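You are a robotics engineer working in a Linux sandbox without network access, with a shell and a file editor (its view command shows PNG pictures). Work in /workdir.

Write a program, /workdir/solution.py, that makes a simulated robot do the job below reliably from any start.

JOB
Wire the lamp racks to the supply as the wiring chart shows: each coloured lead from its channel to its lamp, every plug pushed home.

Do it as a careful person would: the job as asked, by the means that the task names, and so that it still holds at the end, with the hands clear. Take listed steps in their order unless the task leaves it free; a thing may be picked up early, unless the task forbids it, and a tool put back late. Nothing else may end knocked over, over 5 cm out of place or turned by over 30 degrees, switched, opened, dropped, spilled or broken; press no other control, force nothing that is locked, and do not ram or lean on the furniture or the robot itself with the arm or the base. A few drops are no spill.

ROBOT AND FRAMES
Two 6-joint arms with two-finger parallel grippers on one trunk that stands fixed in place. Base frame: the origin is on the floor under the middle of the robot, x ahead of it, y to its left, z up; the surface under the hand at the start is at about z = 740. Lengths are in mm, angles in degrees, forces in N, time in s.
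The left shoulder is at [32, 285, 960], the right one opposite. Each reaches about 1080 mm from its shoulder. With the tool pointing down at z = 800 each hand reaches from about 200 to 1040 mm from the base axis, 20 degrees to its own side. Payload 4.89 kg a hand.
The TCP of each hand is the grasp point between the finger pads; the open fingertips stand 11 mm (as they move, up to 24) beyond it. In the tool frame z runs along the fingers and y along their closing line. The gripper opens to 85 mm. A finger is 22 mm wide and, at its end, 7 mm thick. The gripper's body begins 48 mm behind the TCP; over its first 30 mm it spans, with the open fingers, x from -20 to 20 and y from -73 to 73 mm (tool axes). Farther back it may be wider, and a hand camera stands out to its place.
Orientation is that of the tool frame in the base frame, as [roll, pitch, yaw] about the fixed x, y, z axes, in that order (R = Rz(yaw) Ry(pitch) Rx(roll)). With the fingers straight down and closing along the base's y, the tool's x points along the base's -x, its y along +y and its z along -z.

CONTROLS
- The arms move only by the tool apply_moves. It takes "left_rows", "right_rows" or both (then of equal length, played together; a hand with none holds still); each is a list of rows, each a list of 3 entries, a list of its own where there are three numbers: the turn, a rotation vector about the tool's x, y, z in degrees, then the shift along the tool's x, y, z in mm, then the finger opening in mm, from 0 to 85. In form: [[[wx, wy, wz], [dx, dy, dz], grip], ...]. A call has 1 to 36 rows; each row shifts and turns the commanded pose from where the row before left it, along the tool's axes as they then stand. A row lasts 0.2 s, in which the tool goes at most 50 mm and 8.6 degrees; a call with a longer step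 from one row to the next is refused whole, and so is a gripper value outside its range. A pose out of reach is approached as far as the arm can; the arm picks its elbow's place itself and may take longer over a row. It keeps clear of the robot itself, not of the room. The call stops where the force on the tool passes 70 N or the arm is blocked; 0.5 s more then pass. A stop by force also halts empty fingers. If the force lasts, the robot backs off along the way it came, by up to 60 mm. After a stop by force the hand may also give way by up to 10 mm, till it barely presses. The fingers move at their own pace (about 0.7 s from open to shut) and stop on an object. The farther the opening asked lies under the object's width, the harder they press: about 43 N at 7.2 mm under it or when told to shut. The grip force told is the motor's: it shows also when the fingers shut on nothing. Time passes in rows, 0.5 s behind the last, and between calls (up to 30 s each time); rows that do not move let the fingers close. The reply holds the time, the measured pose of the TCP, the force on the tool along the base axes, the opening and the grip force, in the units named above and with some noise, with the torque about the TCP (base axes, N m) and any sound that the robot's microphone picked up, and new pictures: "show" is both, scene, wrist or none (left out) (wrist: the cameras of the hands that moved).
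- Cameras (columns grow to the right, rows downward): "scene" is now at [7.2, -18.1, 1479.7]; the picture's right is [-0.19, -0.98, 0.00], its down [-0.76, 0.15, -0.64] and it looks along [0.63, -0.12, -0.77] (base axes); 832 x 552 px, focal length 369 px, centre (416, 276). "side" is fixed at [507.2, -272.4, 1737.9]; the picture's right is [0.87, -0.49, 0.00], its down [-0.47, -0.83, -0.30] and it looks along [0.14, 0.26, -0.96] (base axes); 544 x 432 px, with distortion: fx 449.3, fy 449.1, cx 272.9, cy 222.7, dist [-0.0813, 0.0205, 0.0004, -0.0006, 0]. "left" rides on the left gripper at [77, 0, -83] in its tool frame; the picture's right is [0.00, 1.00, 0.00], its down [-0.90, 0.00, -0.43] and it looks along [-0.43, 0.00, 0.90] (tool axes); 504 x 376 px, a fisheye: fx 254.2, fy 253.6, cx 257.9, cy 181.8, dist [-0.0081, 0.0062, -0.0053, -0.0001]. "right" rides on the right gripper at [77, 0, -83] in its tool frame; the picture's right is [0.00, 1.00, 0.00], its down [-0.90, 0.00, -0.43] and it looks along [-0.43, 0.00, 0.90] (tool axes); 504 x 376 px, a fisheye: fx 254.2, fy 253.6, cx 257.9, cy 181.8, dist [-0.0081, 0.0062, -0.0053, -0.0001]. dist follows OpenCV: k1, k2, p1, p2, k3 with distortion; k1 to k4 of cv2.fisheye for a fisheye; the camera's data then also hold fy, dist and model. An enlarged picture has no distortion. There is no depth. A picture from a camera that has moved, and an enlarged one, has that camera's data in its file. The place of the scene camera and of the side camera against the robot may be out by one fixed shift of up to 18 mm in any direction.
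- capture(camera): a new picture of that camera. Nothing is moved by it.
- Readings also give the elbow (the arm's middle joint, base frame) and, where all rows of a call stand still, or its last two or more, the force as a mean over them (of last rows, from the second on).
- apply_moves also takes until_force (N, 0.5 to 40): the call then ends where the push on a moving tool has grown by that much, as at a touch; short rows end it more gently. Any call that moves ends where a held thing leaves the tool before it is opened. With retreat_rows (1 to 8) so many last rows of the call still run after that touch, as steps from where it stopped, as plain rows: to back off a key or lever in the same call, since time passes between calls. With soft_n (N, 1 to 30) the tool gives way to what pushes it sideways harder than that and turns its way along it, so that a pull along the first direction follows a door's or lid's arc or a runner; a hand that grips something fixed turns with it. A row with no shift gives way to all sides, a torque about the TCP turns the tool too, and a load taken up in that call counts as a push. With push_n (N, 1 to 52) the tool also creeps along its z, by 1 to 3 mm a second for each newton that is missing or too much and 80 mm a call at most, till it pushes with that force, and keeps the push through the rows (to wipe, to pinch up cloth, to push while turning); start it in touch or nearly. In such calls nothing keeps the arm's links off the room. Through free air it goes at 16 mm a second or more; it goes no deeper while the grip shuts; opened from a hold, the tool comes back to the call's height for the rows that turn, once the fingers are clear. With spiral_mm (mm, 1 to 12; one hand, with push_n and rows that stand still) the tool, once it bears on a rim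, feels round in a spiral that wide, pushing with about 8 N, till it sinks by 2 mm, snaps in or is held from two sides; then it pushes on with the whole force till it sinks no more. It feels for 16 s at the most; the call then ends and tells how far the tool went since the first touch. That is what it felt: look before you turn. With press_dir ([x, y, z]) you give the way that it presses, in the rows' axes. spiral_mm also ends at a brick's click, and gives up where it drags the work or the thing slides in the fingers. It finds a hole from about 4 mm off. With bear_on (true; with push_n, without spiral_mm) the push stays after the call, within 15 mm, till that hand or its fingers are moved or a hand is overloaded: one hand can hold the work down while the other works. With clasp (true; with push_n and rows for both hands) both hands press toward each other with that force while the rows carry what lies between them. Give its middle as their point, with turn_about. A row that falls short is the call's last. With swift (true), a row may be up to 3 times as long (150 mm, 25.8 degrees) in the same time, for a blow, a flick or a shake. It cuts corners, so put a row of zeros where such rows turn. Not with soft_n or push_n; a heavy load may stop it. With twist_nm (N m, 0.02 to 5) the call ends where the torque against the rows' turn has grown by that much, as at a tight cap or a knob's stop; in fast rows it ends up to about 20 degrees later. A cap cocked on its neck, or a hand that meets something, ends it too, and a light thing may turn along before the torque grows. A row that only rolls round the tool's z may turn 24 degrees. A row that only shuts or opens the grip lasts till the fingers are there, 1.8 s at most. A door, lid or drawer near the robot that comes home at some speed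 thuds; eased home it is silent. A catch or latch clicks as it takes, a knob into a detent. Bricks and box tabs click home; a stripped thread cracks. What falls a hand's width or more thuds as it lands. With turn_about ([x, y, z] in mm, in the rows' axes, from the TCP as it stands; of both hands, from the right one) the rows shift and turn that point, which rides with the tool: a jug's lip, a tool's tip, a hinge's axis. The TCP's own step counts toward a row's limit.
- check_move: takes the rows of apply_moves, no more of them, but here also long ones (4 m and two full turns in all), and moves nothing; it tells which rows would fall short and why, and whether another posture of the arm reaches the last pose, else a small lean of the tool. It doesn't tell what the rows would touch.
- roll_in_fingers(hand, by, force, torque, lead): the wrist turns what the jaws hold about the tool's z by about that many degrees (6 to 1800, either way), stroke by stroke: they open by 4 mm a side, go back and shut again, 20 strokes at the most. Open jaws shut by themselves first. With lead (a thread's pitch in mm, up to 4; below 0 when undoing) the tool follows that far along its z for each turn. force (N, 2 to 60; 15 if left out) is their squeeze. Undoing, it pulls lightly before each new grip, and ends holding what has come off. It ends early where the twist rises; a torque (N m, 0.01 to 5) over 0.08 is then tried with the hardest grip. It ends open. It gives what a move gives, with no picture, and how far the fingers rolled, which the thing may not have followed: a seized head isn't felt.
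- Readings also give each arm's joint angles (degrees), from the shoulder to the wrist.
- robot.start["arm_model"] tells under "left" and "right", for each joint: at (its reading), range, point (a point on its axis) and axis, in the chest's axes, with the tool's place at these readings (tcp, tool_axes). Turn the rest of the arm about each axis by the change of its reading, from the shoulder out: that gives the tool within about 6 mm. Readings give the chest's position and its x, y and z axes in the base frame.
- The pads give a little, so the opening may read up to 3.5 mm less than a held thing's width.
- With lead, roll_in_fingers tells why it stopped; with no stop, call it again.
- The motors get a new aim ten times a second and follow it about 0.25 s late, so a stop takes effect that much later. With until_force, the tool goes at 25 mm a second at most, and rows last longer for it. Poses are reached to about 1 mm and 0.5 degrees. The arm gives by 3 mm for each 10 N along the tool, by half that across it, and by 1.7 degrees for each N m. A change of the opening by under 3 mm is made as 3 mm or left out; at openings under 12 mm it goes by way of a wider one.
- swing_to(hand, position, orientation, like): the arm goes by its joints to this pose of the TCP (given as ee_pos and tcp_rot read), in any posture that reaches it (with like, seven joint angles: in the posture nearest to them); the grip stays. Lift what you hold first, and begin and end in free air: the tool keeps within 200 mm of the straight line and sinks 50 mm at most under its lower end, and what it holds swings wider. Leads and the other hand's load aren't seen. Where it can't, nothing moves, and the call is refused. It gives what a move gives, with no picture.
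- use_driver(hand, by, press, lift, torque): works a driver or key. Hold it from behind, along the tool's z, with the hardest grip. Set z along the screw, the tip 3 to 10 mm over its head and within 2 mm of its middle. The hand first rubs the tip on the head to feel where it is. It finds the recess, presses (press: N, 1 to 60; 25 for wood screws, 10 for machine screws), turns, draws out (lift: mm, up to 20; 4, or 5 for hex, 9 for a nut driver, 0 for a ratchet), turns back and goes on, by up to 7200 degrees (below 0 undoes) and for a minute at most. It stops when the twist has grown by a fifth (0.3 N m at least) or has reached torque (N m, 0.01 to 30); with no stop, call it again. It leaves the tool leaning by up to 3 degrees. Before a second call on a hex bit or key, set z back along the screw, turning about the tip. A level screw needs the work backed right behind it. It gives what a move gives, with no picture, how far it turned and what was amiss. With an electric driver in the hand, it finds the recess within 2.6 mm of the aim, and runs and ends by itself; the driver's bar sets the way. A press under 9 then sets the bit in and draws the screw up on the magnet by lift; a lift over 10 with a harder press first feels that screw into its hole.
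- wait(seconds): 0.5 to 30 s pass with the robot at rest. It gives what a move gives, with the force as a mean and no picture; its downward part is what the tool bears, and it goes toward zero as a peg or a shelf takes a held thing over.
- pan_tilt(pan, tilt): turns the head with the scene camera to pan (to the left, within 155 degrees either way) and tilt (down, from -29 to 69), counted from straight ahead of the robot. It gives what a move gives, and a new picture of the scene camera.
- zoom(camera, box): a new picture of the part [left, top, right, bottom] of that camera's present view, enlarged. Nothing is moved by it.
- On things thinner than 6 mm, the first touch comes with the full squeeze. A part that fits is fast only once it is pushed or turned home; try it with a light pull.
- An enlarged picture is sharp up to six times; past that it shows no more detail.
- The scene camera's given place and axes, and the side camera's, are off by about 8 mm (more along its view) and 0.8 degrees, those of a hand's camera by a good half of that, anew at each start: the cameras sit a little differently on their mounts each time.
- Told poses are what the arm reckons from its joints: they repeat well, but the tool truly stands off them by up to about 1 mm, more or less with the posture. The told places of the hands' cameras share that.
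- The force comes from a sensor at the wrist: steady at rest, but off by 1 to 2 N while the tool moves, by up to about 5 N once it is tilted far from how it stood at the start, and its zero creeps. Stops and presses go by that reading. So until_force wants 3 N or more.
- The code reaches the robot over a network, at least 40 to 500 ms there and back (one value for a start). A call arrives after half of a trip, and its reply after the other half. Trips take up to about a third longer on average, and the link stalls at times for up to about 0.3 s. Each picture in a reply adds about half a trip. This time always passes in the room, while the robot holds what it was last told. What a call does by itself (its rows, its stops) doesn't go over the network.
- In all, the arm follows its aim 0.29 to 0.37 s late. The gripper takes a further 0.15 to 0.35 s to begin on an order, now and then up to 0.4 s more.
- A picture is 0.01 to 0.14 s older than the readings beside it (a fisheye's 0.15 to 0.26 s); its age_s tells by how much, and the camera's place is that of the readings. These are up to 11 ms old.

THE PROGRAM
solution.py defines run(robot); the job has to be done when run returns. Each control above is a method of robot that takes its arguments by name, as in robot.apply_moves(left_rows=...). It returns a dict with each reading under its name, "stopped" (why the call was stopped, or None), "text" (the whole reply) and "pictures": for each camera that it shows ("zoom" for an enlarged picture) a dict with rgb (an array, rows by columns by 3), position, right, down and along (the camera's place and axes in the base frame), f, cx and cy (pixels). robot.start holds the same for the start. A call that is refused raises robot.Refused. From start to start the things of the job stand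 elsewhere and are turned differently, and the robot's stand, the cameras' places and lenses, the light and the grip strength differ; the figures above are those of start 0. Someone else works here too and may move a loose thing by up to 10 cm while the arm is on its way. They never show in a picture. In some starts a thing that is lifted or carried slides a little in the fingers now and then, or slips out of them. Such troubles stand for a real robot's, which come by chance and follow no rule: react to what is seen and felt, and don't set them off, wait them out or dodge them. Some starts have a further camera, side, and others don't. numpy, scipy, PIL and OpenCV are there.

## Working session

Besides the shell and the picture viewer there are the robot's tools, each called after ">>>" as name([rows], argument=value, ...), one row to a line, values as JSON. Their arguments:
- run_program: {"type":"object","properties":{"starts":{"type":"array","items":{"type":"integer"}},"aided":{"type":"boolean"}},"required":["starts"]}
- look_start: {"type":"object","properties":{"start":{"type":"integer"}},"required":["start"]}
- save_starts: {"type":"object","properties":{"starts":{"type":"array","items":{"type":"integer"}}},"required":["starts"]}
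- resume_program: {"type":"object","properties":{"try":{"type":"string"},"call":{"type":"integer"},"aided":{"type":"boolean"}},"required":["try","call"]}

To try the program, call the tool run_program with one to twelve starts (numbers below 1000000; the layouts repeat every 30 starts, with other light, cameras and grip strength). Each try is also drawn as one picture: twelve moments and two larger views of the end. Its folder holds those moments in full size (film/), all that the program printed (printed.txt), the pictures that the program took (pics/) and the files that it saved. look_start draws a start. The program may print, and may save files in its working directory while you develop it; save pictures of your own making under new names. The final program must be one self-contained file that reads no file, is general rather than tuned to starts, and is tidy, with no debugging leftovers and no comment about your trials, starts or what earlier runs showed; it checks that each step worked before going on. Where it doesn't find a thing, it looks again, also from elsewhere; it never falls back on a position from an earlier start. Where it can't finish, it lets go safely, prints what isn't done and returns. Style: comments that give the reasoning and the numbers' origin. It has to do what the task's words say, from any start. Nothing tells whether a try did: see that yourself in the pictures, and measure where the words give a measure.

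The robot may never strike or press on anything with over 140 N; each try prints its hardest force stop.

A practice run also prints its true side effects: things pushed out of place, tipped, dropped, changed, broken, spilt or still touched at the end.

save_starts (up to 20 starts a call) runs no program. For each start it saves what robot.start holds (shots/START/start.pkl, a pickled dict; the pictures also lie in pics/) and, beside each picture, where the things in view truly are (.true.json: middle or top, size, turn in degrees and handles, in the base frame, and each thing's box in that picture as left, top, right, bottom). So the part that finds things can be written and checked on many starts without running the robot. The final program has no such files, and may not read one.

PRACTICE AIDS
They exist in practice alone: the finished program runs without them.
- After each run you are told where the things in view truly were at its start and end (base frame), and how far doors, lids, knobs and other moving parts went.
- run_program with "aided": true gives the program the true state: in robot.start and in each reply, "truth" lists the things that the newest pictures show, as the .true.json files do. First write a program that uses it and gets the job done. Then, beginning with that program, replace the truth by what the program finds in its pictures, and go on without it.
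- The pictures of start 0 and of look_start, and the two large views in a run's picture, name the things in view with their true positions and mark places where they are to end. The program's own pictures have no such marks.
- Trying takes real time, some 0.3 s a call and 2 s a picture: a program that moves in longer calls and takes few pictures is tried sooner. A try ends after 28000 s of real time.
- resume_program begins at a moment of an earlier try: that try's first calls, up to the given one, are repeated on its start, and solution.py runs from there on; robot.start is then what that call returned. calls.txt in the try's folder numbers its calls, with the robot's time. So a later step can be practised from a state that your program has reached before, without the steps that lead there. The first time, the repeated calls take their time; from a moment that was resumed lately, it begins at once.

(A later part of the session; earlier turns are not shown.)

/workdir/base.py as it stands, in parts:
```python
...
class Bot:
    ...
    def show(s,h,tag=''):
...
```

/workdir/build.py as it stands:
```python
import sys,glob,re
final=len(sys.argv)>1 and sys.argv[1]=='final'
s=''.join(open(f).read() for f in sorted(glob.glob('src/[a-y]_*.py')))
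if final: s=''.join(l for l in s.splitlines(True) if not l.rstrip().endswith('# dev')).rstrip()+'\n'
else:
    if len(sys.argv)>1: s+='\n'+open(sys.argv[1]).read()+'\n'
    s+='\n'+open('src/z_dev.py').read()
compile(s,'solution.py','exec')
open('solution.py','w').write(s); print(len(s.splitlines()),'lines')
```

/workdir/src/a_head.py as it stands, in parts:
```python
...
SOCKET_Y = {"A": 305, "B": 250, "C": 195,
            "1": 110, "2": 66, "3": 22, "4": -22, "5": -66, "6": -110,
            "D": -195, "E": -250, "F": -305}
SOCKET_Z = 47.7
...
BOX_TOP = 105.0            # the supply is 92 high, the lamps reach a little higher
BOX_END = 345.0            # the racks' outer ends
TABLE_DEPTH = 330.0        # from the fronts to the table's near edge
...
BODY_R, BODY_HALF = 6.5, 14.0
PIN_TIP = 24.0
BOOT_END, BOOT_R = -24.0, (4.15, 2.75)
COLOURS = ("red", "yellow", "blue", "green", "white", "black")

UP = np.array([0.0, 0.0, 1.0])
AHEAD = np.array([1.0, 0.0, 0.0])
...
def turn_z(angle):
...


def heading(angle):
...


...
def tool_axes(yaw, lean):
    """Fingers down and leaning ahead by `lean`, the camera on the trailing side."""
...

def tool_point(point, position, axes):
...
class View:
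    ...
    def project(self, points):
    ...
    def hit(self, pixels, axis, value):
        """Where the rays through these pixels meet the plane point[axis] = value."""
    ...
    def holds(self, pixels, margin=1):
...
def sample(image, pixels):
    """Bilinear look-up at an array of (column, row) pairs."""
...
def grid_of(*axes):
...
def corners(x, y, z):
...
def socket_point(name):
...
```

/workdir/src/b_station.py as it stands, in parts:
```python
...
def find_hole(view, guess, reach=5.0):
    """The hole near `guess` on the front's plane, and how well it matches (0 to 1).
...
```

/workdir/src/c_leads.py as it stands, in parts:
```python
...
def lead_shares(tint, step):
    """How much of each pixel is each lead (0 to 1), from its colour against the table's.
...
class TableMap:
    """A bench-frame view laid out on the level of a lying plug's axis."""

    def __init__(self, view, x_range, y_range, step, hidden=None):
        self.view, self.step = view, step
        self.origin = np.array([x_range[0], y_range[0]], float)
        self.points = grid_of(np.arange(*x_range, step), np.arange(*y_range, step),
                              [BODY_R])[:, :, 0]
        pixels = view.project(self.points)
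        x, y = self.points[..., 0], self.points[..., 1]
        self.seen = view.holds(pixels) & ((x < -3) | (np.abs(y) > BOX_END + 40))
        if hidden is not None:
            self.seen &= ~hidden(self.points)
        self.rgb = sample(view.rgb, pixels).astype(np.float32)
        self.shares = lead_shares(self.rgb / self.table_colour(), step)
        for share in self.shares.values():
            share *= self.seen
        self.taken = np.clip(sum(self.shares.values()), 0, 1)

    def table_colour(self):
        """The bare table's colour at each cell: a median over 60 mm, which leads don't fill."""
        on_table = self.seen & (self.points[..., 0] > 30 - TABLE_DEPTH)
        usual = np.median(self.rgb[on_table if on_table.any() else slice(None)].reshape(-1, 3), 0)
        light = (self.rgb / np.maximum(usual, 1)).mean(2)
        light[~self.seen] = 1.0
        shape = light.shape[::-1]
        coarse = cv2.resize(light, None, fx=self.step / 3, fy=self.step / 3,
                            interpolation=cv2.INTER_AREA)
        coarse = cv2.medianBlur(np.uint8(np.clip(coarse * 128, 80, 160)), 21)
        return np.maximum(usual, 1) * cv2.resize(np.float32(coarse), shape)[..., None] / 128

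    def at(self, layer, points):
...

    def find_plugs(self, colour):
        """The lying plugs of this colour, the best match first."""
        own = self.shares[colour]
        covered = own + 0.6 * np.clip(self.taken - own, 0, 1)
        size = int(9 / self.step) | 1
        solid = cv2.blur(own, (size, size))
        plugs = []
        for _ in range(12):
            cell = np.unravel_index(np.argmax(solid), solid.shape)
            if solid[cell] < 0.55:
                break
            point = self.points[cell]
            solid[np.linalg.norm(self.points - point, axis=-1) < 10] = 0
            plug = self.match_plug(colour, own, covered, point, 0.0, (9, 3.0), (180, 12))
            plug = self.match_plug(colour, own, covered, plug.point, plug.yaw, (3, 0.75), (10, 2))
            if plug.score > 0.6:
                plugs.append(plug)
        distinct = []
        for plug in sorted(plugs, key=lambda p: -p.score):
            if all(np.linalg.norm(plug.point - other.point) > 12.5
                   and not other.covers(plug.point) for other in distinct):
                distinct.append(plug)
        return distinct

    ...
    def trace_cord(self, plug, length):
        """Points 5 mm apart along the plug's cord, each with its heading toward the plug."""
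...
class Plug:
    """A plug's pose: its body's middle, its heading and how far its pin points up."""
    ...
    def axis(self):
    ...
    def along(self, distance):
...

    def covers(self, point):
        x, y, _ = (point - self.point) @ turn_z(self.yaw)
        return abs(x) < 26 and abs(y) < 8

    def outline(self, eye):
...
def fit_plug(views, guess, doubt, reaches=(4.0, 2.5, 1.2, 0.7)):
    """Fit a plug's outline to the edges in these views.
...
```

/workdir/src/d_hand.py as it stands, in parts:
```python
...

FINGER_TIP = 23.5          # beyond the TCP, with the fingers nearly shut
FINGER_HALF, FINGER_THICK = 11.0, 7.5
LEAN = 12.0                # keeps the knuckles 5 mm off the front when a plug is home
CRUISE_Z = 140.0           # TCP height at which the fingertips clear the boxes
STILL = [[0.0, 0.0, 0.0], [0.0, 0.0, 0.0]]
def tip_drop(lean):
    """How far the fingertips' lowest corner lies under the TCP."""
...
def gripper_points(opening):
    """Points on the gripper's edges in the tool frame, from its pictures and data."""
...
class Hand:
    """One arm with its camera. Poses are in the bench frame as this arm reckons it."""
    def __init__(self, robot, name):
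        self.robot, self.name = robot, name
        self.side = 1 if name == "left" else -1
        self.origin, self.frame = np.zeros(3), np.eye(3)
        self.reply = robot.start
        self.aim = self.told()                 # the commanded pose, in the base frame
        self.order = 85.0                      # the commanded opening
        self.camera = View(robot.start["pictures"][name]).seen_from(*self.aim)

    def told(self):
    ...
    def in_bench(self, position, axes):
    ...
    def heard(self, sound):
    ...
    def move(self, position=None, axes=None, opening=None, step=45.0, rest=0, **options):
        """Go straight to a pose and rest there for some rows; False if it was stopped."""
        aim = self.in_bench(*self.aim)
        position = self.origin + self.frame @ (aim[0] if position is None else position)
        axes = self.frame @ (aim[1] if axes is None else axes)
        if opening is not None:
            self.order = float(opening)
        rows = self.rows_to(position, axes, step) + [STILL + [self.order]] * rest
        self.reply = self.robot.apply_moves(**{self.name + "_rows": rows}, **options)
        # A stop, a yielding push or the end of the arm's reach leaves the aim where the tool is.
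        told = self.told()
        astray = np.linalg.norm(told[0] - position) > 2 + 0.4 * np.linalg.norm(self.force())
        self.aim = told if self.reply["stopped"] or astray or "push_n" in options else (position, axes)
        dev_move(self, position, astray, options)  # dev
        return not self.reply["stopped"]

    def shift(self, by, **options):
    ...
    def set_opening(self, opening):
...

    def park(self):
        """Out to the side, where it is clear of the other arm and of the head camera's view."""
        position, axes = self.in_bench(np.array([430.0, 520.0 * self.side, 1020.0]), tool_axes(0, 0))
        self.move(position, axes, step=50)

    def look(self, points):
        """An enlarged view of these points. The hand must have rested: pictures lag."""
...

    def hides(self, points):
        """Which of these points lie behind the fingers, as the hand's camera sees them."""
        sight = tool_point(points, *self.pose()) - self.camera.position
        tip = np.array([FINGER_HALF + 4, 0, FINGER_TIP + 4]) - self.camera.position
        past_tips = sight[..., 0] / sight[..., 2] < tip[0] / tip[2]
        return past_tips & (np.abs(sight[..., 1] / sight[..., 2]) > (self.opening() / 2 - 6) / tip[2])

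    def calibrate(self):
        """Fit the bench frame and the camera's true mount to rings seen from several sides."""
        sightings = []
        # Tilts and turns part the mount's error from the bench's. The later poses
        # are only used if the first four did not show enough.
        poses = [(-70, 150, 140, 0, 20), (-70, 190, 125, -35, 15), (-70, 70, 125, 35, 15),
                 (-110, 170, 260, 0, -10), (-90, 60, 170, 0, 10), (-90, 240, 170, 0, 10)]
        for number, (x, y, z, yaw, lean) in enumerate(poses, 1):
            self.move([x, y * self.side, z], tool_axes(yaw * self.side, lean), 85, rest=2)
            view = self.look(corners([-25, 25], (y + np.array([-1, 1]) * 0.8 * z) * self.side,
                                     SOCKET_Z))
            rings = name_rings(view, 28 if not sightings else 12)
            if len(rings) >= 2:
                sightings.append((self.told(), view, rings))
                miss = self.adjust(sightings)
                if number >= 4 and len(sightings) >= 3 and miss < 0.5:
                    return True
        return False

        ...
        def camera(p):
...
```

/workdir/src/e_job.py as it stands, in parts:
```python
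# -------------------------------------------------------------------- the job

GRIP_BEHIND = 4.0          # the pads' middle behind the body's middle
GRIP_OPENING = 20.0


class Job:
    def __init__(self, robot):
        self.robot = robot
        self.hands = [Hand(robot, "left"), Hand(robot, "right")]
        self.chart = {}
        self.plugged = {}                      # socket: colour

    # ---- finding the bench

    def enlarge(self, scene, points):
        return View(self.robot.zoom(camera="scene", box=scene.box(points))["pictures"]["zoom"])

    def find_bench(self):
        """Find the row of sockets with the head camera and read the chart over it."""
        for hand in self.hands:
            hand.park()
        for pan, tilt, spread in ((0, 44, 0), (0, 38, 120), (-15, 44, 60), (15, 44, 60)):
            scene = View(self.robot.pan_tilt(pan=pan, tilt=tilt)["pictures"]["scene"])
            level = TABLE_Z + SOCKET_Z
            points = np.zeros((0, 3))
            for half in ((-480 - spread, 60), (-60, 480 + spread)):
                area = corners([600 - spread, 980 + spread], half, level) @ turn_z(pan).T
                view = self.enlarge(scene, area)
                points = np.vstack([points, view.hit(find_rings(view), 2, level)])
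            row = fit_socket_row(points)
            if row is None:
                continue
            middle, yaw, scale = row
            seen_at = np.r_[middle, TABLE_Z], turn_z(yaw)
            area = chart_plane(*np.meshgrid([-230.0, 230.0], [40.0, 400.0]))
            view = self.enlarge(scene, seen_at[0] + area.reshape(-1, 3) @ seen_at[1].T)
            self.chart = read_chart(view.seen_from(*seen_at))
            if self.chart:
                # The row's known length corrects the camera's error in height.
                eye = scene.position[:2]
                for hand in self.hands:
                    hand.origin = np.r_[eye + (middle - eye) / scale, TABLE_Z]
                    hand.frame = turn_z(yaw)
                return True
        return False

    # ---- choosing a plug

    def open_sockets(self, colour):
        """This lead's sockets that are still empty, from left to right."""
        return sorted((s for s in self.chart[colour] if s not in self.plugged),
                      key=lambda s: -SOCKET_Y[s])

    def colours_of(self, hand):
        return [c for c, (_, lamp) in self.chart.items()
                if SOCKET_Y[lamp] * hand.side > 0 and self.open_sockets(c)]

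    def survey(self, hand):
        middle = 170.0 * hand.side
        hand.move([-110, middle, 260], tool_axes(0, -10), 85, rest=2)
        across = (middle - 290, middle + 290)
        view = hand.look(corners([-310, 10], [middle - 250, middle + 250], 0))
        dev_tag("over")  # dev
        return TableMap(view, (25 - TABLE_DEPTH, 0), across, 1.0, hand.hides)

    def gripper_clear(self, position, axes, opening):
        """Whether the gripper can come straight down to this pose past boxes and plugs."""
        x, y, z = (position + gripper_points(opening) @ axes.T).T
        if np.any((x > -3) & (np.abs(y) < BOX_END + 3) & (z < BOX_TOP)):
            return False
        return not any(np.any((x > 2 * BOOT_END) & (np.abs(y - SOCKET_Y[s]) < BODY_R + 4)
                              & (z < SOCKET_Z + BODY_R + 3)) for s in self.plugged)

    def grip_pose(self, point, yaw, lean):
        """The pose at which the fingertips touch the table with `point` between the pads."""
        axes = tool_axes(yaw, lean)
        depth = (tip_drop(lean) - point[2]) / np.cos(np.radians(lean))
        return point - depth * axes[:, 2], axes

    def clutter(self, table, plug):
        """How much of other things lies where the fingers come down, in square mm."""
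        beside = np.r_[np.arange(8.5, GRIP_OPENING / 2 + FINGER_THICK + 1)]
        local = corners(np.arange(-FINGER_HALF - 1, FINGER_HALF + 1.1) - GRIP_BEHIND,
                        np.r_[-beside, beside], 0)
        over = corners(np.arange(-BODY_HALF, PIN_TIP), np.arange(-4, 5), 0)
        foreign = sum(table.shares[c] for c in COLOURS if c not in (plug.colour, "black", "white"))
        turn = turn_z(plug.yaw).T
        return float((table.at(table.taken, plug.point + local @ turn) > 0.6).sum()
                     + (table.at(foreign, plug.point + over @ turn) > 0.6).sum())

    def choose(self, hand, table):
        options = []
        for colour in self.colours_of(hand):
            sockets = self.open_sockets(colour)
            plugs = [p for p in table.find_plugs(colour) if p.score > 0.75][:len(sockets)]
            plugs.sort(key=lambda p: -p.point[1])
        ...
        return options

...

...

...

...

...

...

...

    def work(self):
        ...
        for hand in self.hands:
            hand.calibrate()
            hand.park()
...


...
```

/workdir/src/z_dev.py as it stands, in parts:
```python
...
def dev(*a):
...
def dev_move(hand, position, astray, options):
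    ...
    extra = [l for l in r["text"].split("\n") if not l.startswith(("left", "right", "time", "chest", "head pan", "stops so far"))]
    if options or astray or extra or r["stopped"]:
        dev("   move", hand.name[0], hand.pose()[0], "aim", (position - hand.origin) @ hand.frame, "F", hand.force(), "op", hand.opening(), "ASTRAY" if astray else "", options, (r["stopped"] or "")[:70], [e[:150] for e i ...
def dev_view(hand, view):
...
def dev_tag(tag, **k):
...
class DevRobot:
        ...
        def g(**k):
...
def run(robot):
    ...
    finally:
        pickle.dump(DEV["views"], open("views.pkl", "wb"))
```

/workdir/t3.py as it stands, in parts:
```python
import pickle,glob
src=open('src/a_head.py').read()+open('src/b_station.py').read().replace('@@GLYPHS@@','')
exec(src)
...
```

View /workdir/v/a.png

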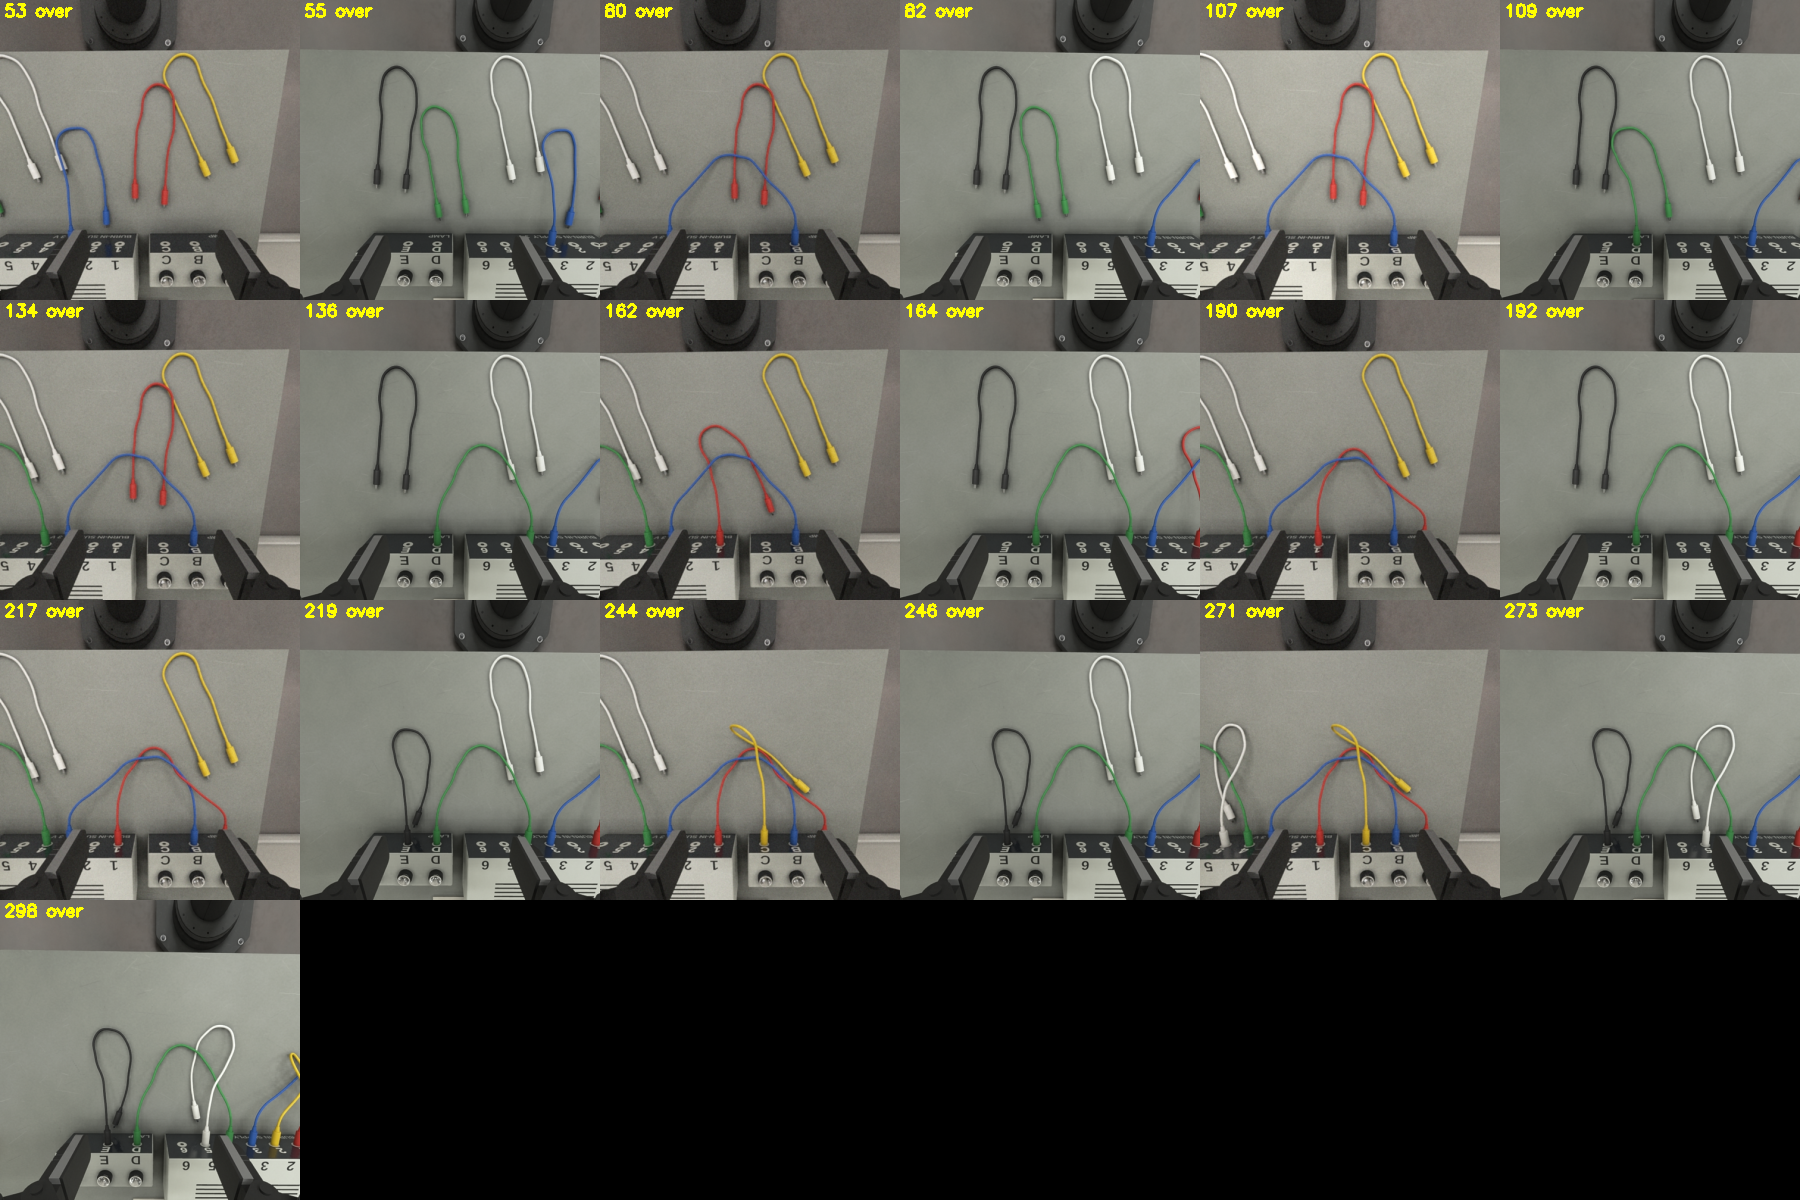

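```bash
cd /workdir
python3 - <<'E'
s=open('src/c_leads.py').read()
old=s[s.index('    def __init__(self, view, x_range'):s.index('    def table_colour')]
new='''    def __init__(self, view, x_range, y_range, step, plugged):
        self.view, self.step = view, step
        self.origin = np.array([x_range[0], y_range[0]], float)
        self.points = grid_of(np.arange(*x_range, step), np.arange(*y_range, step),
                              [BODY_R])[:, :, 0]
        pixels = view.project(self.points)
        x, y = self.points[..., 0], self.points[..., 1]
        self.seen = view.holds(pixels) & ((x < -3) | (np.abs(y) > BOX_END + 40))
        # A plug in its socket hides the table behind it and is no lying plug.
        x, y, _ = np.moveaxis(view.hit(pixels, 2, SOCKET_Z), -1, 0)
        hidden = np.zeros_like(self.seen)
        for socket in plugged:
            hidden |= (x > BOOT_END - BODY_HALF) & (np.abs(y - SOCKET_Y[socket]) < BODY_R + 2)
        hidden &= self.seen
        self.seen &= ~hidden
        self.rgb = sample(view.rgb, pixels).astype(np.float32)
        self.shares = lead_shares(self.rgb / self.table_colour(), step)
        for share in self.shares.values():
            share *= self.seen
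        self.taken = np.clip(sum(self.shares.values()) + hidden, 0, 1)

'''
s=s.replace(old,new)
s=s.replace('''    def find_plugs(self, colour):''','''    def in_the_way(self, plug, point, yaw, opening):
        """The area (square mm) of other things under or between fingers that come down here."""
        half = opening / 2
        local = corners(np.arange(-FINGER_HALF - 1, FINGER_HALF + 1.1),
                        np.arange(-half - FINGER_THICK - 1, half + FINGER_THICK + 1.1), 0)
        points = point + local @ turn_z(yaw).T
        other = sum(self.at(self.shares[colour], points)
                    # A plug's pin and sheen pass for white, its shade for black.
                    * (~plug.covers(points) if colour in ("white", "black") else 1)
                    for colour in COLOURS if colour != plug.colour)
        own = self.at(self.shares[plug.colour], points) * (np.abs(local[:, 1]) > half - 1)
        return float(np.sum(other + own > 0.6))

    def find_plugs(self, colour):''')
s=s.replace('''    def covers(self, point):
        x, y, _ = (point - self.point) @ turn_z(self.yaw)
        return abs(x) < 26 and abs(y) < 8
''','''    def covers(self, points):
        local = np.abs((points - self.point) @ turn_z(self.yaw))
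        return (local[..., 0] < PIN_TIP + 2) & (local[..., 1] < BODY_R + 1.5)
''')
open('src/c_leads.py','w').write(s)
s=open('src/d_hand.py').read()
s=s.replace('''FINGER_TIP = 23.5          # beyond the TCP, with the fingers nearly shut
FINGER_HALF, FINGER_THICK = 11.0, 7.5
LEAN = 12.0                # keeps the knuckles 5 mm off the front when a plug is home
''','')
s=s[:s.index('    def hides(')]+s[s.index('    def calibrate('):]
s=s.replace('''        astray = np.linalg.norm(told[0] - position) > 2 + 0.4 * np.linalg.norm(self.force())
''','''        astray = np.linalg.norm(told[0] - position) > (2 if rest else 10)
''')
s=s.replace('''        self.reply = self.robot.apply_moves(**{self.name + "_rows": rows}, **options)
''','''        self.reply = self.robot.apply_moves(**{self.name + "_rows": rows}, **options)
        self.heard_pop |= self.heard("pop")
''').replace('''        self.order = 85.0  ''','''        self.heard_pop = False                 # a plug has come out of its socket
        self.order = 85.0  ''')
s=s.replace('''    def park(self):''','''    def rise(self):
        self.move(np.r_[self.pose()[0][:2], CRUISE_Z], step=30)

    def look_down(self, over, height, yaw, points):
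        """Bring the camera over a point and look at these. So tilted, it sees past the fingers."""
        axes = tool_axes(yaw, -8)
        self.move(np.r_[(over - axes @ self.camera.position)[:2], height], axes, 85, rest=2)
        return self.look(points)

    def park(self):''')
open('src/d_hand.py','w').write(s)
s=open('src/a_head.py').read()
s=s.replace('''UP = np.array''','''# A finger; its tip stands this far beyond the TCP when the gripper is nearly shut.
FINGER_TIP, FINGER_HALF, FINGER_THICK = 23.5, 11.0, 7.5

UP = np.array''',1)
open('src/a_head.py','w').write(s)

s=open('src/e_job.py').read()
head=s[s.index('    # ---- finding the bench'):s.index('    # ---- choosing a plug')]
new='''# -------------------------------------------------------------------- the job

GRIP_BEHIND = 4.0          # the pads' middle behind the body's middle
PLUG_OPENING, CORD_OPENING = 20.0, 15.0
TOW_FORCE = 7.0            # a free lead pulls with under 2 N; a plug comes out at over 10


class Grip:
    """A way to take hold: the fingers come down `run_in` ahead of `point`, then slide to it."""

    def __init__(self, point, yaw, lean, opening, run_in=0.0):
        self.point, self.yaw, self.lean = point, yaw, lean
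        self.opening, self.run_in = opening, run_in
        self.axes = tool_axes(yaw, lean)
        depth = (tip_drop(lean) - point[2]) / np.cos(np.radians(lean))
        self.position = point - depth * self.axes[:, 2]      # the fingertips touch the table
        self.slide = run_in * heading(yaw)
        self.cost = 0.0

    def is_clear(self, plugged):
        """Whether the gripper keeps off the boxes and off the plugs in their sockets."""
        body = self.position + gripper_points(self.opening) @ self.axes.T
        for points, lowest in ((body + self.slide, 0), (body, SOCKET_Z - BODY_R - 2)):
            x, y, z = points.T
            if np.any((x > -3) & (np.abs(y) < BOX_END + 3) & (z < BOX_TOP)):
                return False
            level = (x > BOOT_END - BODY_HALF - 4) & (z > lowest) & (z < SOCKET_Z + BODY_R + 2)
            if any(np.any(level & (np.abs(y - SOCKET_Y[s]) < BODY_R + 3)) for s in plugged):
                return False
        return True


class Job:
    def __init__(self, robot):
        self.robot = robot
        self.hands = [Hand(robot, "left"), Hand(robot, "right")]
        self.chart = {}
        self.plugged = {}                      # socket: colour
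        self.setbacks = []                     # (colour, place) of tries that came to nothing

'''+head+'''    # ---- choosing a plug

    def open_sockets(self, colour):
        """This lead's sockets that are still empty, from left to right."""
        return sorted((s for s in self.chart[colour] if s not in self.plugged),
                      key=lambda s: -SOCKET_Y[s])

    def colours_of(self, hand):
        return [c for c, (_, lamp) in self.chart.items()
                if SOCKET_Y[lamp] * hand.side > 0 and self.open_sockets(c)]

    def survey(self, hand):
        middle = 170.0 * hand.side
        view = hand.look_down([-168, middle, 0], 260, 0,
                              corners([-310, 10], [middle - 260, middle + 260], 0))
        dev_tag("over")  # dev
        return TableMap(view, (25 - TABLE_DEPTH, 0), (middle - 300, middle + 300), 1.0, self.plugged)

    def tries_at(self, plug):
        return sum(colour == plug.colour and np.linalg.norm(place - plug.point) < 20
                   for colour, place in self.setbacks)

    def plug_grips(self, table, plug):
        """The ways to take a plug by its body, the best first."""
        grips = []
        point = plug.along(-GRIP_BEHIND)
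        crowding = table.in_the_way(plug, point, plug.yaw, PLUG_OPENING)
        # 12 degrees of lean keep the knuckles off the front when the plug is home;
        # 22 get them behind the plugs in the sockets, at the price of a shorter hold.
        for lean in (12, 22):
            for run_in in (0, -15, -25, -35, -45, 15, 25, 35):
                grip = Grip(point, plug.yaw, lean, PLUG_OPENING, run_in)
                if grip.is_clear(self.plugged):
                    landing = table.in_the_way(plug, point + grip.slide, plug.yaw, PLUG_OPENING)
                    grip.cost = landing + 0.1 * crowding + 0.4 * abs(run_in) + (lean - 12)
                    grips.append(grip)
        return sorted(grips, key=lambda grip: grip.cost)

    def cord_grips(self, table, plug):
        """The ways to take a lead by its cord, near the plug, the best first."""
        grips = []
        for number, (point, yaw) in enumerate(table.trace_cord(plug, 100)[2:]):
            grip = Grip(point, yaw, 0, CORD_OPENING)
            if grip.is_clear(self.plugged) and point[0] > 30 - TABLE_DEPTH:
                grip.cost = table.in_the_way(plug, point, yaw, CORD_OPENING) + 2 * number
                grips.append(grip)
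        return sorted(grips, key=lambda grip: grip.cost)

    def options(self, hand, table):
        """(cost, hand, table, plug, socket) for each loose plug of this hand's leads."""
        for colour in self.colours_of(hand):
            sockets = self.open_sockets(colour)
            begun = len(sockets) == 1
            plugs = [p for p in table.find_plugs(colour) if p.score > 0.75][:len(sockets)]
            plugs.sort(key=lambda p: -p.point[1])
            for plug, socket in zip(plugs, sockets):
                grips = self.plug_grips(table, plug)
                cost = 4 * min(grips[0].cost if grips else np.inf, 100) + 150 * self.tries_at(plug)
                # Plugs near the fronts go first, before others are plugged in over them.
                cost -= max(p.point[0] for p in plugs)
                if begun:
                    cost -= 300
                else:
                    # A lead is a springy U, and its other plug trails behind. Drawn away
                    # from that plug, the U opens and leaves it lying within reach.
                    outward = (SOCKET_Y[socket] - plug.point[1]) * (1 if socket == sockets[0] else -1)
                    cost += 2 * np.clip(70 - outward, 0, 100)
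                dev("  option", colour, socket, plug.point[:2], round(plug.yaw), plug.score, (round(grips[0].cost), grips[0].lean, grips[0].run_in) if grips else None, round(cost))  # dev
                yield cost, hand, table, plug, socket

    # ---- taking hold

    def examine(self, hand, plug):
        """Look straight down on a plug and its cord from near by."""
        area = plug.point + corners([-125, 50], [-65, 65], 0) @ turn_z(plug.yaw).T
        view = hand.look_down(plug.along(-35), CRUISE_Z, plug.yaw, area)
        low, high = area.min(0), area.max(0)
        table = TableMap(view, (low[0], high[0]), (low[1], high[1]), 0.5, self.plugged)
        fits = [fit_plug([view], Plug(p.colour, p.point, p.yaw + turn), (2, 2, 0.3, 4, 0.5), (1.5, 0.8))
                for p in table.find_plugs(plug.colour) for turn in (0, 180)
                if p.score > 0.7 and np.linalg.norm(p.point - plug.point) < 20]
        plug = max(fits, key=lambda p: p.score, default=None)
        dev_tag("close", plug=plug)  # dev
        dev("close", *((plug.point, plug.yaw, [round(p.score, 2) for p in fits]) if plug else ()))  # dev
        return table, plug if plug and plug.score > 0.5 else None

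    def touch_table(self, hand, position, axes):
        """Go down till the fingers touch; returns how far over `position` that was."""
        if hand.move(position + 7 * UP, axes, step=5, until_force=5):
            hand.move(position - 4 * UP, axes, step=0.8, until_force=3)
        return hand.pose()[0][2] - position[2]

    def reach(self, hand, grip):
        """Bring the open fingers down to a grip; False if they met something on the way."""
        landing = grip.position + grip.slide
        hand.move(np.r_[landing[:2], CRUISE_Z], grip.axes, grip.opening)
        hand.move(landing + 62 * UP, step=30)
        high = self.touch_table(hand, landing, grip.axes)
        dev("touch", high, "lean", grip.lean, "run_in", grip.run_in, "cost", grip.cost)  # dev
        if high > 2.5:
            return False
        hand.move(landing + (high + 0.5) * UP, grip.axes, rest=0 if grip.run_in else 2)
        return not grip.run_in or hand.shift(-grip.slide, step=4, rest=2, until_force=6)

    def withdraw(self, hand, grip):
        """Open and leave the way the fingers came."""
        hand.set_opening(grip.opening + 2)
        if grip.run_in < 0 and hand.pose()[0][2] < grip.position[2] + 5:
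            hand.shift(grip.slide + UP, step=5, until_force=6)
        hand.rise()

    def pick(self, hand, table, plug, grip):
        """Take a plug by its body; returns it as it sits in the tool frame, or None."""
        if not self.reach(hand, grip):
            return None
        view = hand.look(plug.point + corners([-35, 35], [-22, 22], 0) @ turn_z(plug.yaw).T)
        seen = fit_plug([table.view, view], plug, (2, 2, 2, 3, 5), (2.0, 1.2, 0.7))
        dev_tag("down", plug=seen)  # dev
        dev("down", seen.point, seen.yaw, seen.pitch, seen.score)  # dev
        if seen.score < 0.75:
            # The fingers may have shoved the plug, and then only the new view counts.
            seen = find_plug(view, plug, (3, 3, 0.5, 8, 1))
            dev_tag("down", plug=seen)  # dev
            dev("down again", seen.point, seen.yaw, seen.pitch, seen.score)  # dev
            if seen.score < 0.5:
                return None
            hand.shift(((seen.point - plug.point) @ heading(grip.yaw)) * heading(grip.yaw),
                       step=3, until_force=6)
        opening = hand.set_opening(0)
        dev("grip", opening, hand.force())  # dev
        # A cord caught beside the plug shows in the opening.
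        if abs(opening - 2 * BODY_R) > 0.8:
            return None
        position, axes = hand.pose()
        return Held(plug.colour, tool_point(seen.point, position, axes) * [1, 0, 1], grip.lean - seen.pitch)

    def free_place(self, table, plug, socket):
        """A bare spot for a plug that can't be taken where it lies."""
        crowd = cv2.blur(table.taken - table.shares[plug.colour] + 0.3 * ~table.seen, (56, 70))
        x, y = table.points[..., 0], table.points[..., 1]
        mates = [s for s in self.chart[plug.colour] if s in self.plugged]
        wanted = plug.point[:2]
        if mates:
            # The cord draws the plug back to within about 100 mm of its mate anyway.
            wanted = [-100, SOCKET_Y[mates[0]] + 120 * np.sign(SOCKET_Y[socket] - SOCKET_Y[mates[0]])]
        cost = 1500 * crowd + np.hypot(x - wanted[0], y - wanted[1])
        cost[(x > -85) | (x < -220) | (np.abs(y) > BOX_END)] = np.inf
        cost[np.hypot(x - plug.point[0], y - plug.point[1]) < 30] = np.inf
        return table.points[np.unravel_index(np.argmin(cost), cost.shape)]

    def tow(self, hand, plug, grip, place):
        """Move a plug to `place` by its cord."""
        dev("tow", grip.point, grip.yaw, "to", place)  # dev
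        if self.reach(hand, grip) and 2 < hand.set_opening(0) < 5.5:
            position, axes = hand.pose()
            lever = (plug.point - position) * [1, 1, 0]
            turn = turn_z(-plug.yaw)
            goal = np.r_[(place - turn @ lever)[:2], position[2] + 3]
            # Out backward first, from under whatever lies over the plug.
            if hand.shift(3 * UP - 25 * heading(grip.yaw), step=5, until_force=TOW_FORCE):
                hand.move(goal, turn @ axes, step=5, until_force=TOW_FORCE)
        dev("towed", hand.opening())  # dev
        self.withdraw(hand, grip)

    # ---- plugging in

    def carry(self, hand, held, grip, socket):
        """Bring the pin 10 mm before its hole, over the plugs that are in already."""
        axes = tool_axes(0, held.lean)
        before = socket_point(socket) - (PIN_TIP + 10) * AHEAD - axes @ held.point
        start = hand.pose()[0]
        out = start + 2 * UP + (grip.slide if grip.run_in < 0 else 0)
        high = before[2] + 28
        path = [(out, grip.axes), (np.r_[min(out[0], -65), out[1], high], grip.axes),
                (np.r_[-70, before[1], high], axes), (before, axes)]
        for number, pose in enumerate(path):
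            if number == 0 and grip.run_in >= 0:
                continue
            if not hand.move(*pose, step=5, rest=2 * (pose is path[-1]), until_force=TOW_FORCE):
                return False
        return self.holds_plug(hand)

    def holds_plug(self, hand):
        return abs(hand.opening() - 2 * BODY_R) < 1.5

    def put_down(self, hand, grip):
        """Lay a held plug on the table, away from the fronts, and let go."""
        if self.holds_plug(hand):
            position, axes = hand.pose()
            spot = np.r_[min(position[0], -100), position[1], grip.position[2]]
            hand.move(np.r_[spot[:2], position[2]], step=5, until_force=TOW_FORCE)
            self.touch_table(hand, np.r_[hand.pose()[0][:2], spot[2] + 5], axes)
        hand.set_opening(PLUG_OPENING + 2)
        hand.rise()

    def see_held(self, hand, held, socket):
        """The held plug and its hole, as the hand's camera sees them now."""
        position, axes = hand.pose()
        guess = held.seen_at(position, axes)
        view = hand.look(np.vstack([guess.point + corners([-35, 35], [-20, 20], 0),
                                    socket_point(socket) + 10 * UP]))
        plug = find_plug(view, guess, (2, 1, 1, 1, 3))
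        hole, match = find_hole(view, socket_point(socket))
        dev_tag("before", plug=plug, guess=guess)  # dev
        dev("before", held.point, "moved", plug.point - guess.point, plug.yaw, plug.pitch, plug.score, "hole", hole - socket_point(socket), match)  # dev
        return plug if plug.score > 0.4 else guess, hole if match > 0.6 else socket_point(socket)

    def insert(self, hand, held, socket):
        plug, hole = self.see_held(hand, held, socket)
        tip = plug.along(PIN_TIP)
        hand.move(hand.pose()[0] + [-3 - tip[0], hole[1] - tip[1], SOCKET_Z - tip[2]], step=3)
        start, axes = hand.pose()[0], hand.in_bench(*hand.aim)[1]
        goal = hand.in_bench(*hand.aim)[0] + 25 * AHEAD
        for force in ((10, 14, 18, 22, 26, 30, 34) if len(self.plugged) in (0, 5) else (28, 36)):
            hand.move(goal, axes, step=1.0, until_force=force)
            dev("pushed", force, hand.pose()[0] - start, hand.heard("snap"))  # dev
            if hand.heard("snap"):
                return True
        return False

    def leave_socket(self, hand):
        hand.set_opening(PLUG_OPENING)
        hand.shift([-6, 0, 30], step=10)
        hand.rise()

    def attempt(self, hand, overview, plug, socket):
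        """One try at one plug: into its socket if it can be gripped, else to a better place."""
        tries = self.tries_at(plug)
        self.setbacks.append((plug.colour, plug.point))
        table, plug = self.examine(hand, plug)
        if plug is None:
            return
        grips, tows = self.plug_grips(table, plug), self.cord_grips(table, plug)
        dev("grips", [(round(g.cost), g.lean, g.run_in) for g in grips[:4]], "tows", [round(g.cost) for g in tows[:3]], "tries", tries)  # dev
        if tows and (not grips or tries % 2 or grips[0].cost > max(70, tows[0].cost)):
            self.tow(hand, plug, tows[0], self.free_place(overview, plug, socket))
        elif grips:
            grip = grips[min(tries // 2, len(grips) - 1)]
            held = self.pick(hand, table, plug, grip)
            if held is None:
                self.withdraw(hand, grip)
            elif self.carry(hand, held, grip, socket) and self.insert(hand, held, socket):
                self.plugged[socket] = plug.colour
                self.leave_socket(hand)
            else:
                self.put_down(hand, grip)

    def work(self):
        if not self.find_bench():
            return
        for hand in self.hands:
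            hand.calibrate()
        for _ in range(22):
            options = [option for hand in self.hands if self.colours_of(hand)
                       for option in self.options(hand, self.survey(hand))]
            if not options:
                break
            _, hand, overview, plug, socket = min(options, key=lambda option: option[0])
            dev("=====", plug.colour, socket)  # dev
            for other in self.hands:
                if other is not hand:
                    other.park()
            self.attempt(hand, overview, plug, socket)
            hand.move([-110, 170.0 * hand.side, 260], tool_axes(0, -8), 85)
        for hand in self.hands:
            self.survey(hand)  # dev
            hand.park()
        print("plugged", len(self.plugged))


def run(robot):
    Job(robot).work()
'''
open('src/e_job.py','w').write(new)
s=open('src/c_leads.py').read()
s+='''def find_plug(view, guess, doubt):
    """Fit a plug that may have slid by up to 12 mm along its axis."""
    best = None
    for slid in (0, -4, 4, -8, 8, -12, 12):
        plug = fit_plug([view], Plug(guess.colour, guess.along(slid), guess.yaw, guess.pitch),
                        doubt, (2.5, 1.2, 0.7))
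        if best is None or plug.score > best.score + 0.08:
            best = plug
    return best


class Held:
    """A plug between the fingers: its middle in the tool frame, and the lean that levels it."""

    def __init__(self, colour, point, lean):
        self.colour, self.point, self.lean = colour, point, lean

    def seen_at(self, position, axes):
        yaw = np.degrees(np.arctan2(-axes[0, 1], axes[1, 1]))
        lean = np.degrees(np.arctan2(axes[:, 2] @ heading(yaw), -axes[2, 2]))
        return Plug(self.colour, position + axes @ self.point, yaw, lean - self.lean)


'''
open('src/c_leads.py','w').write(s)
s=open('src/z_dev.py').read()
s=s.replace('''    if options or astray or extra or r["stopped"]:''','''    if astray and not r["stopped"] or extra or r["stopped"] and options.get("until_force", 0) not in (3,) and options.get("until_force", 0) < 10:''')
s=s.replace('''(r["stopped"] or "")[:70]''','''(r["stopped"] or "").replace("the force on the tool","F").replace("stopped in row","st")[:60]''')
s=s.replace('''        pickle.dump(''','''        print("." * 3000)
        pickle.dump(''')
s=s.replace('''print("." * 3000)''','''pass''')
open('src/z_dev.py','w').write(s)
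E
sed -i 's/            hand.calibrate()/            hand.calibrate()\n            hand.park()/' src/e_job.py
python3 build.py
```

```text
1134 lines
```

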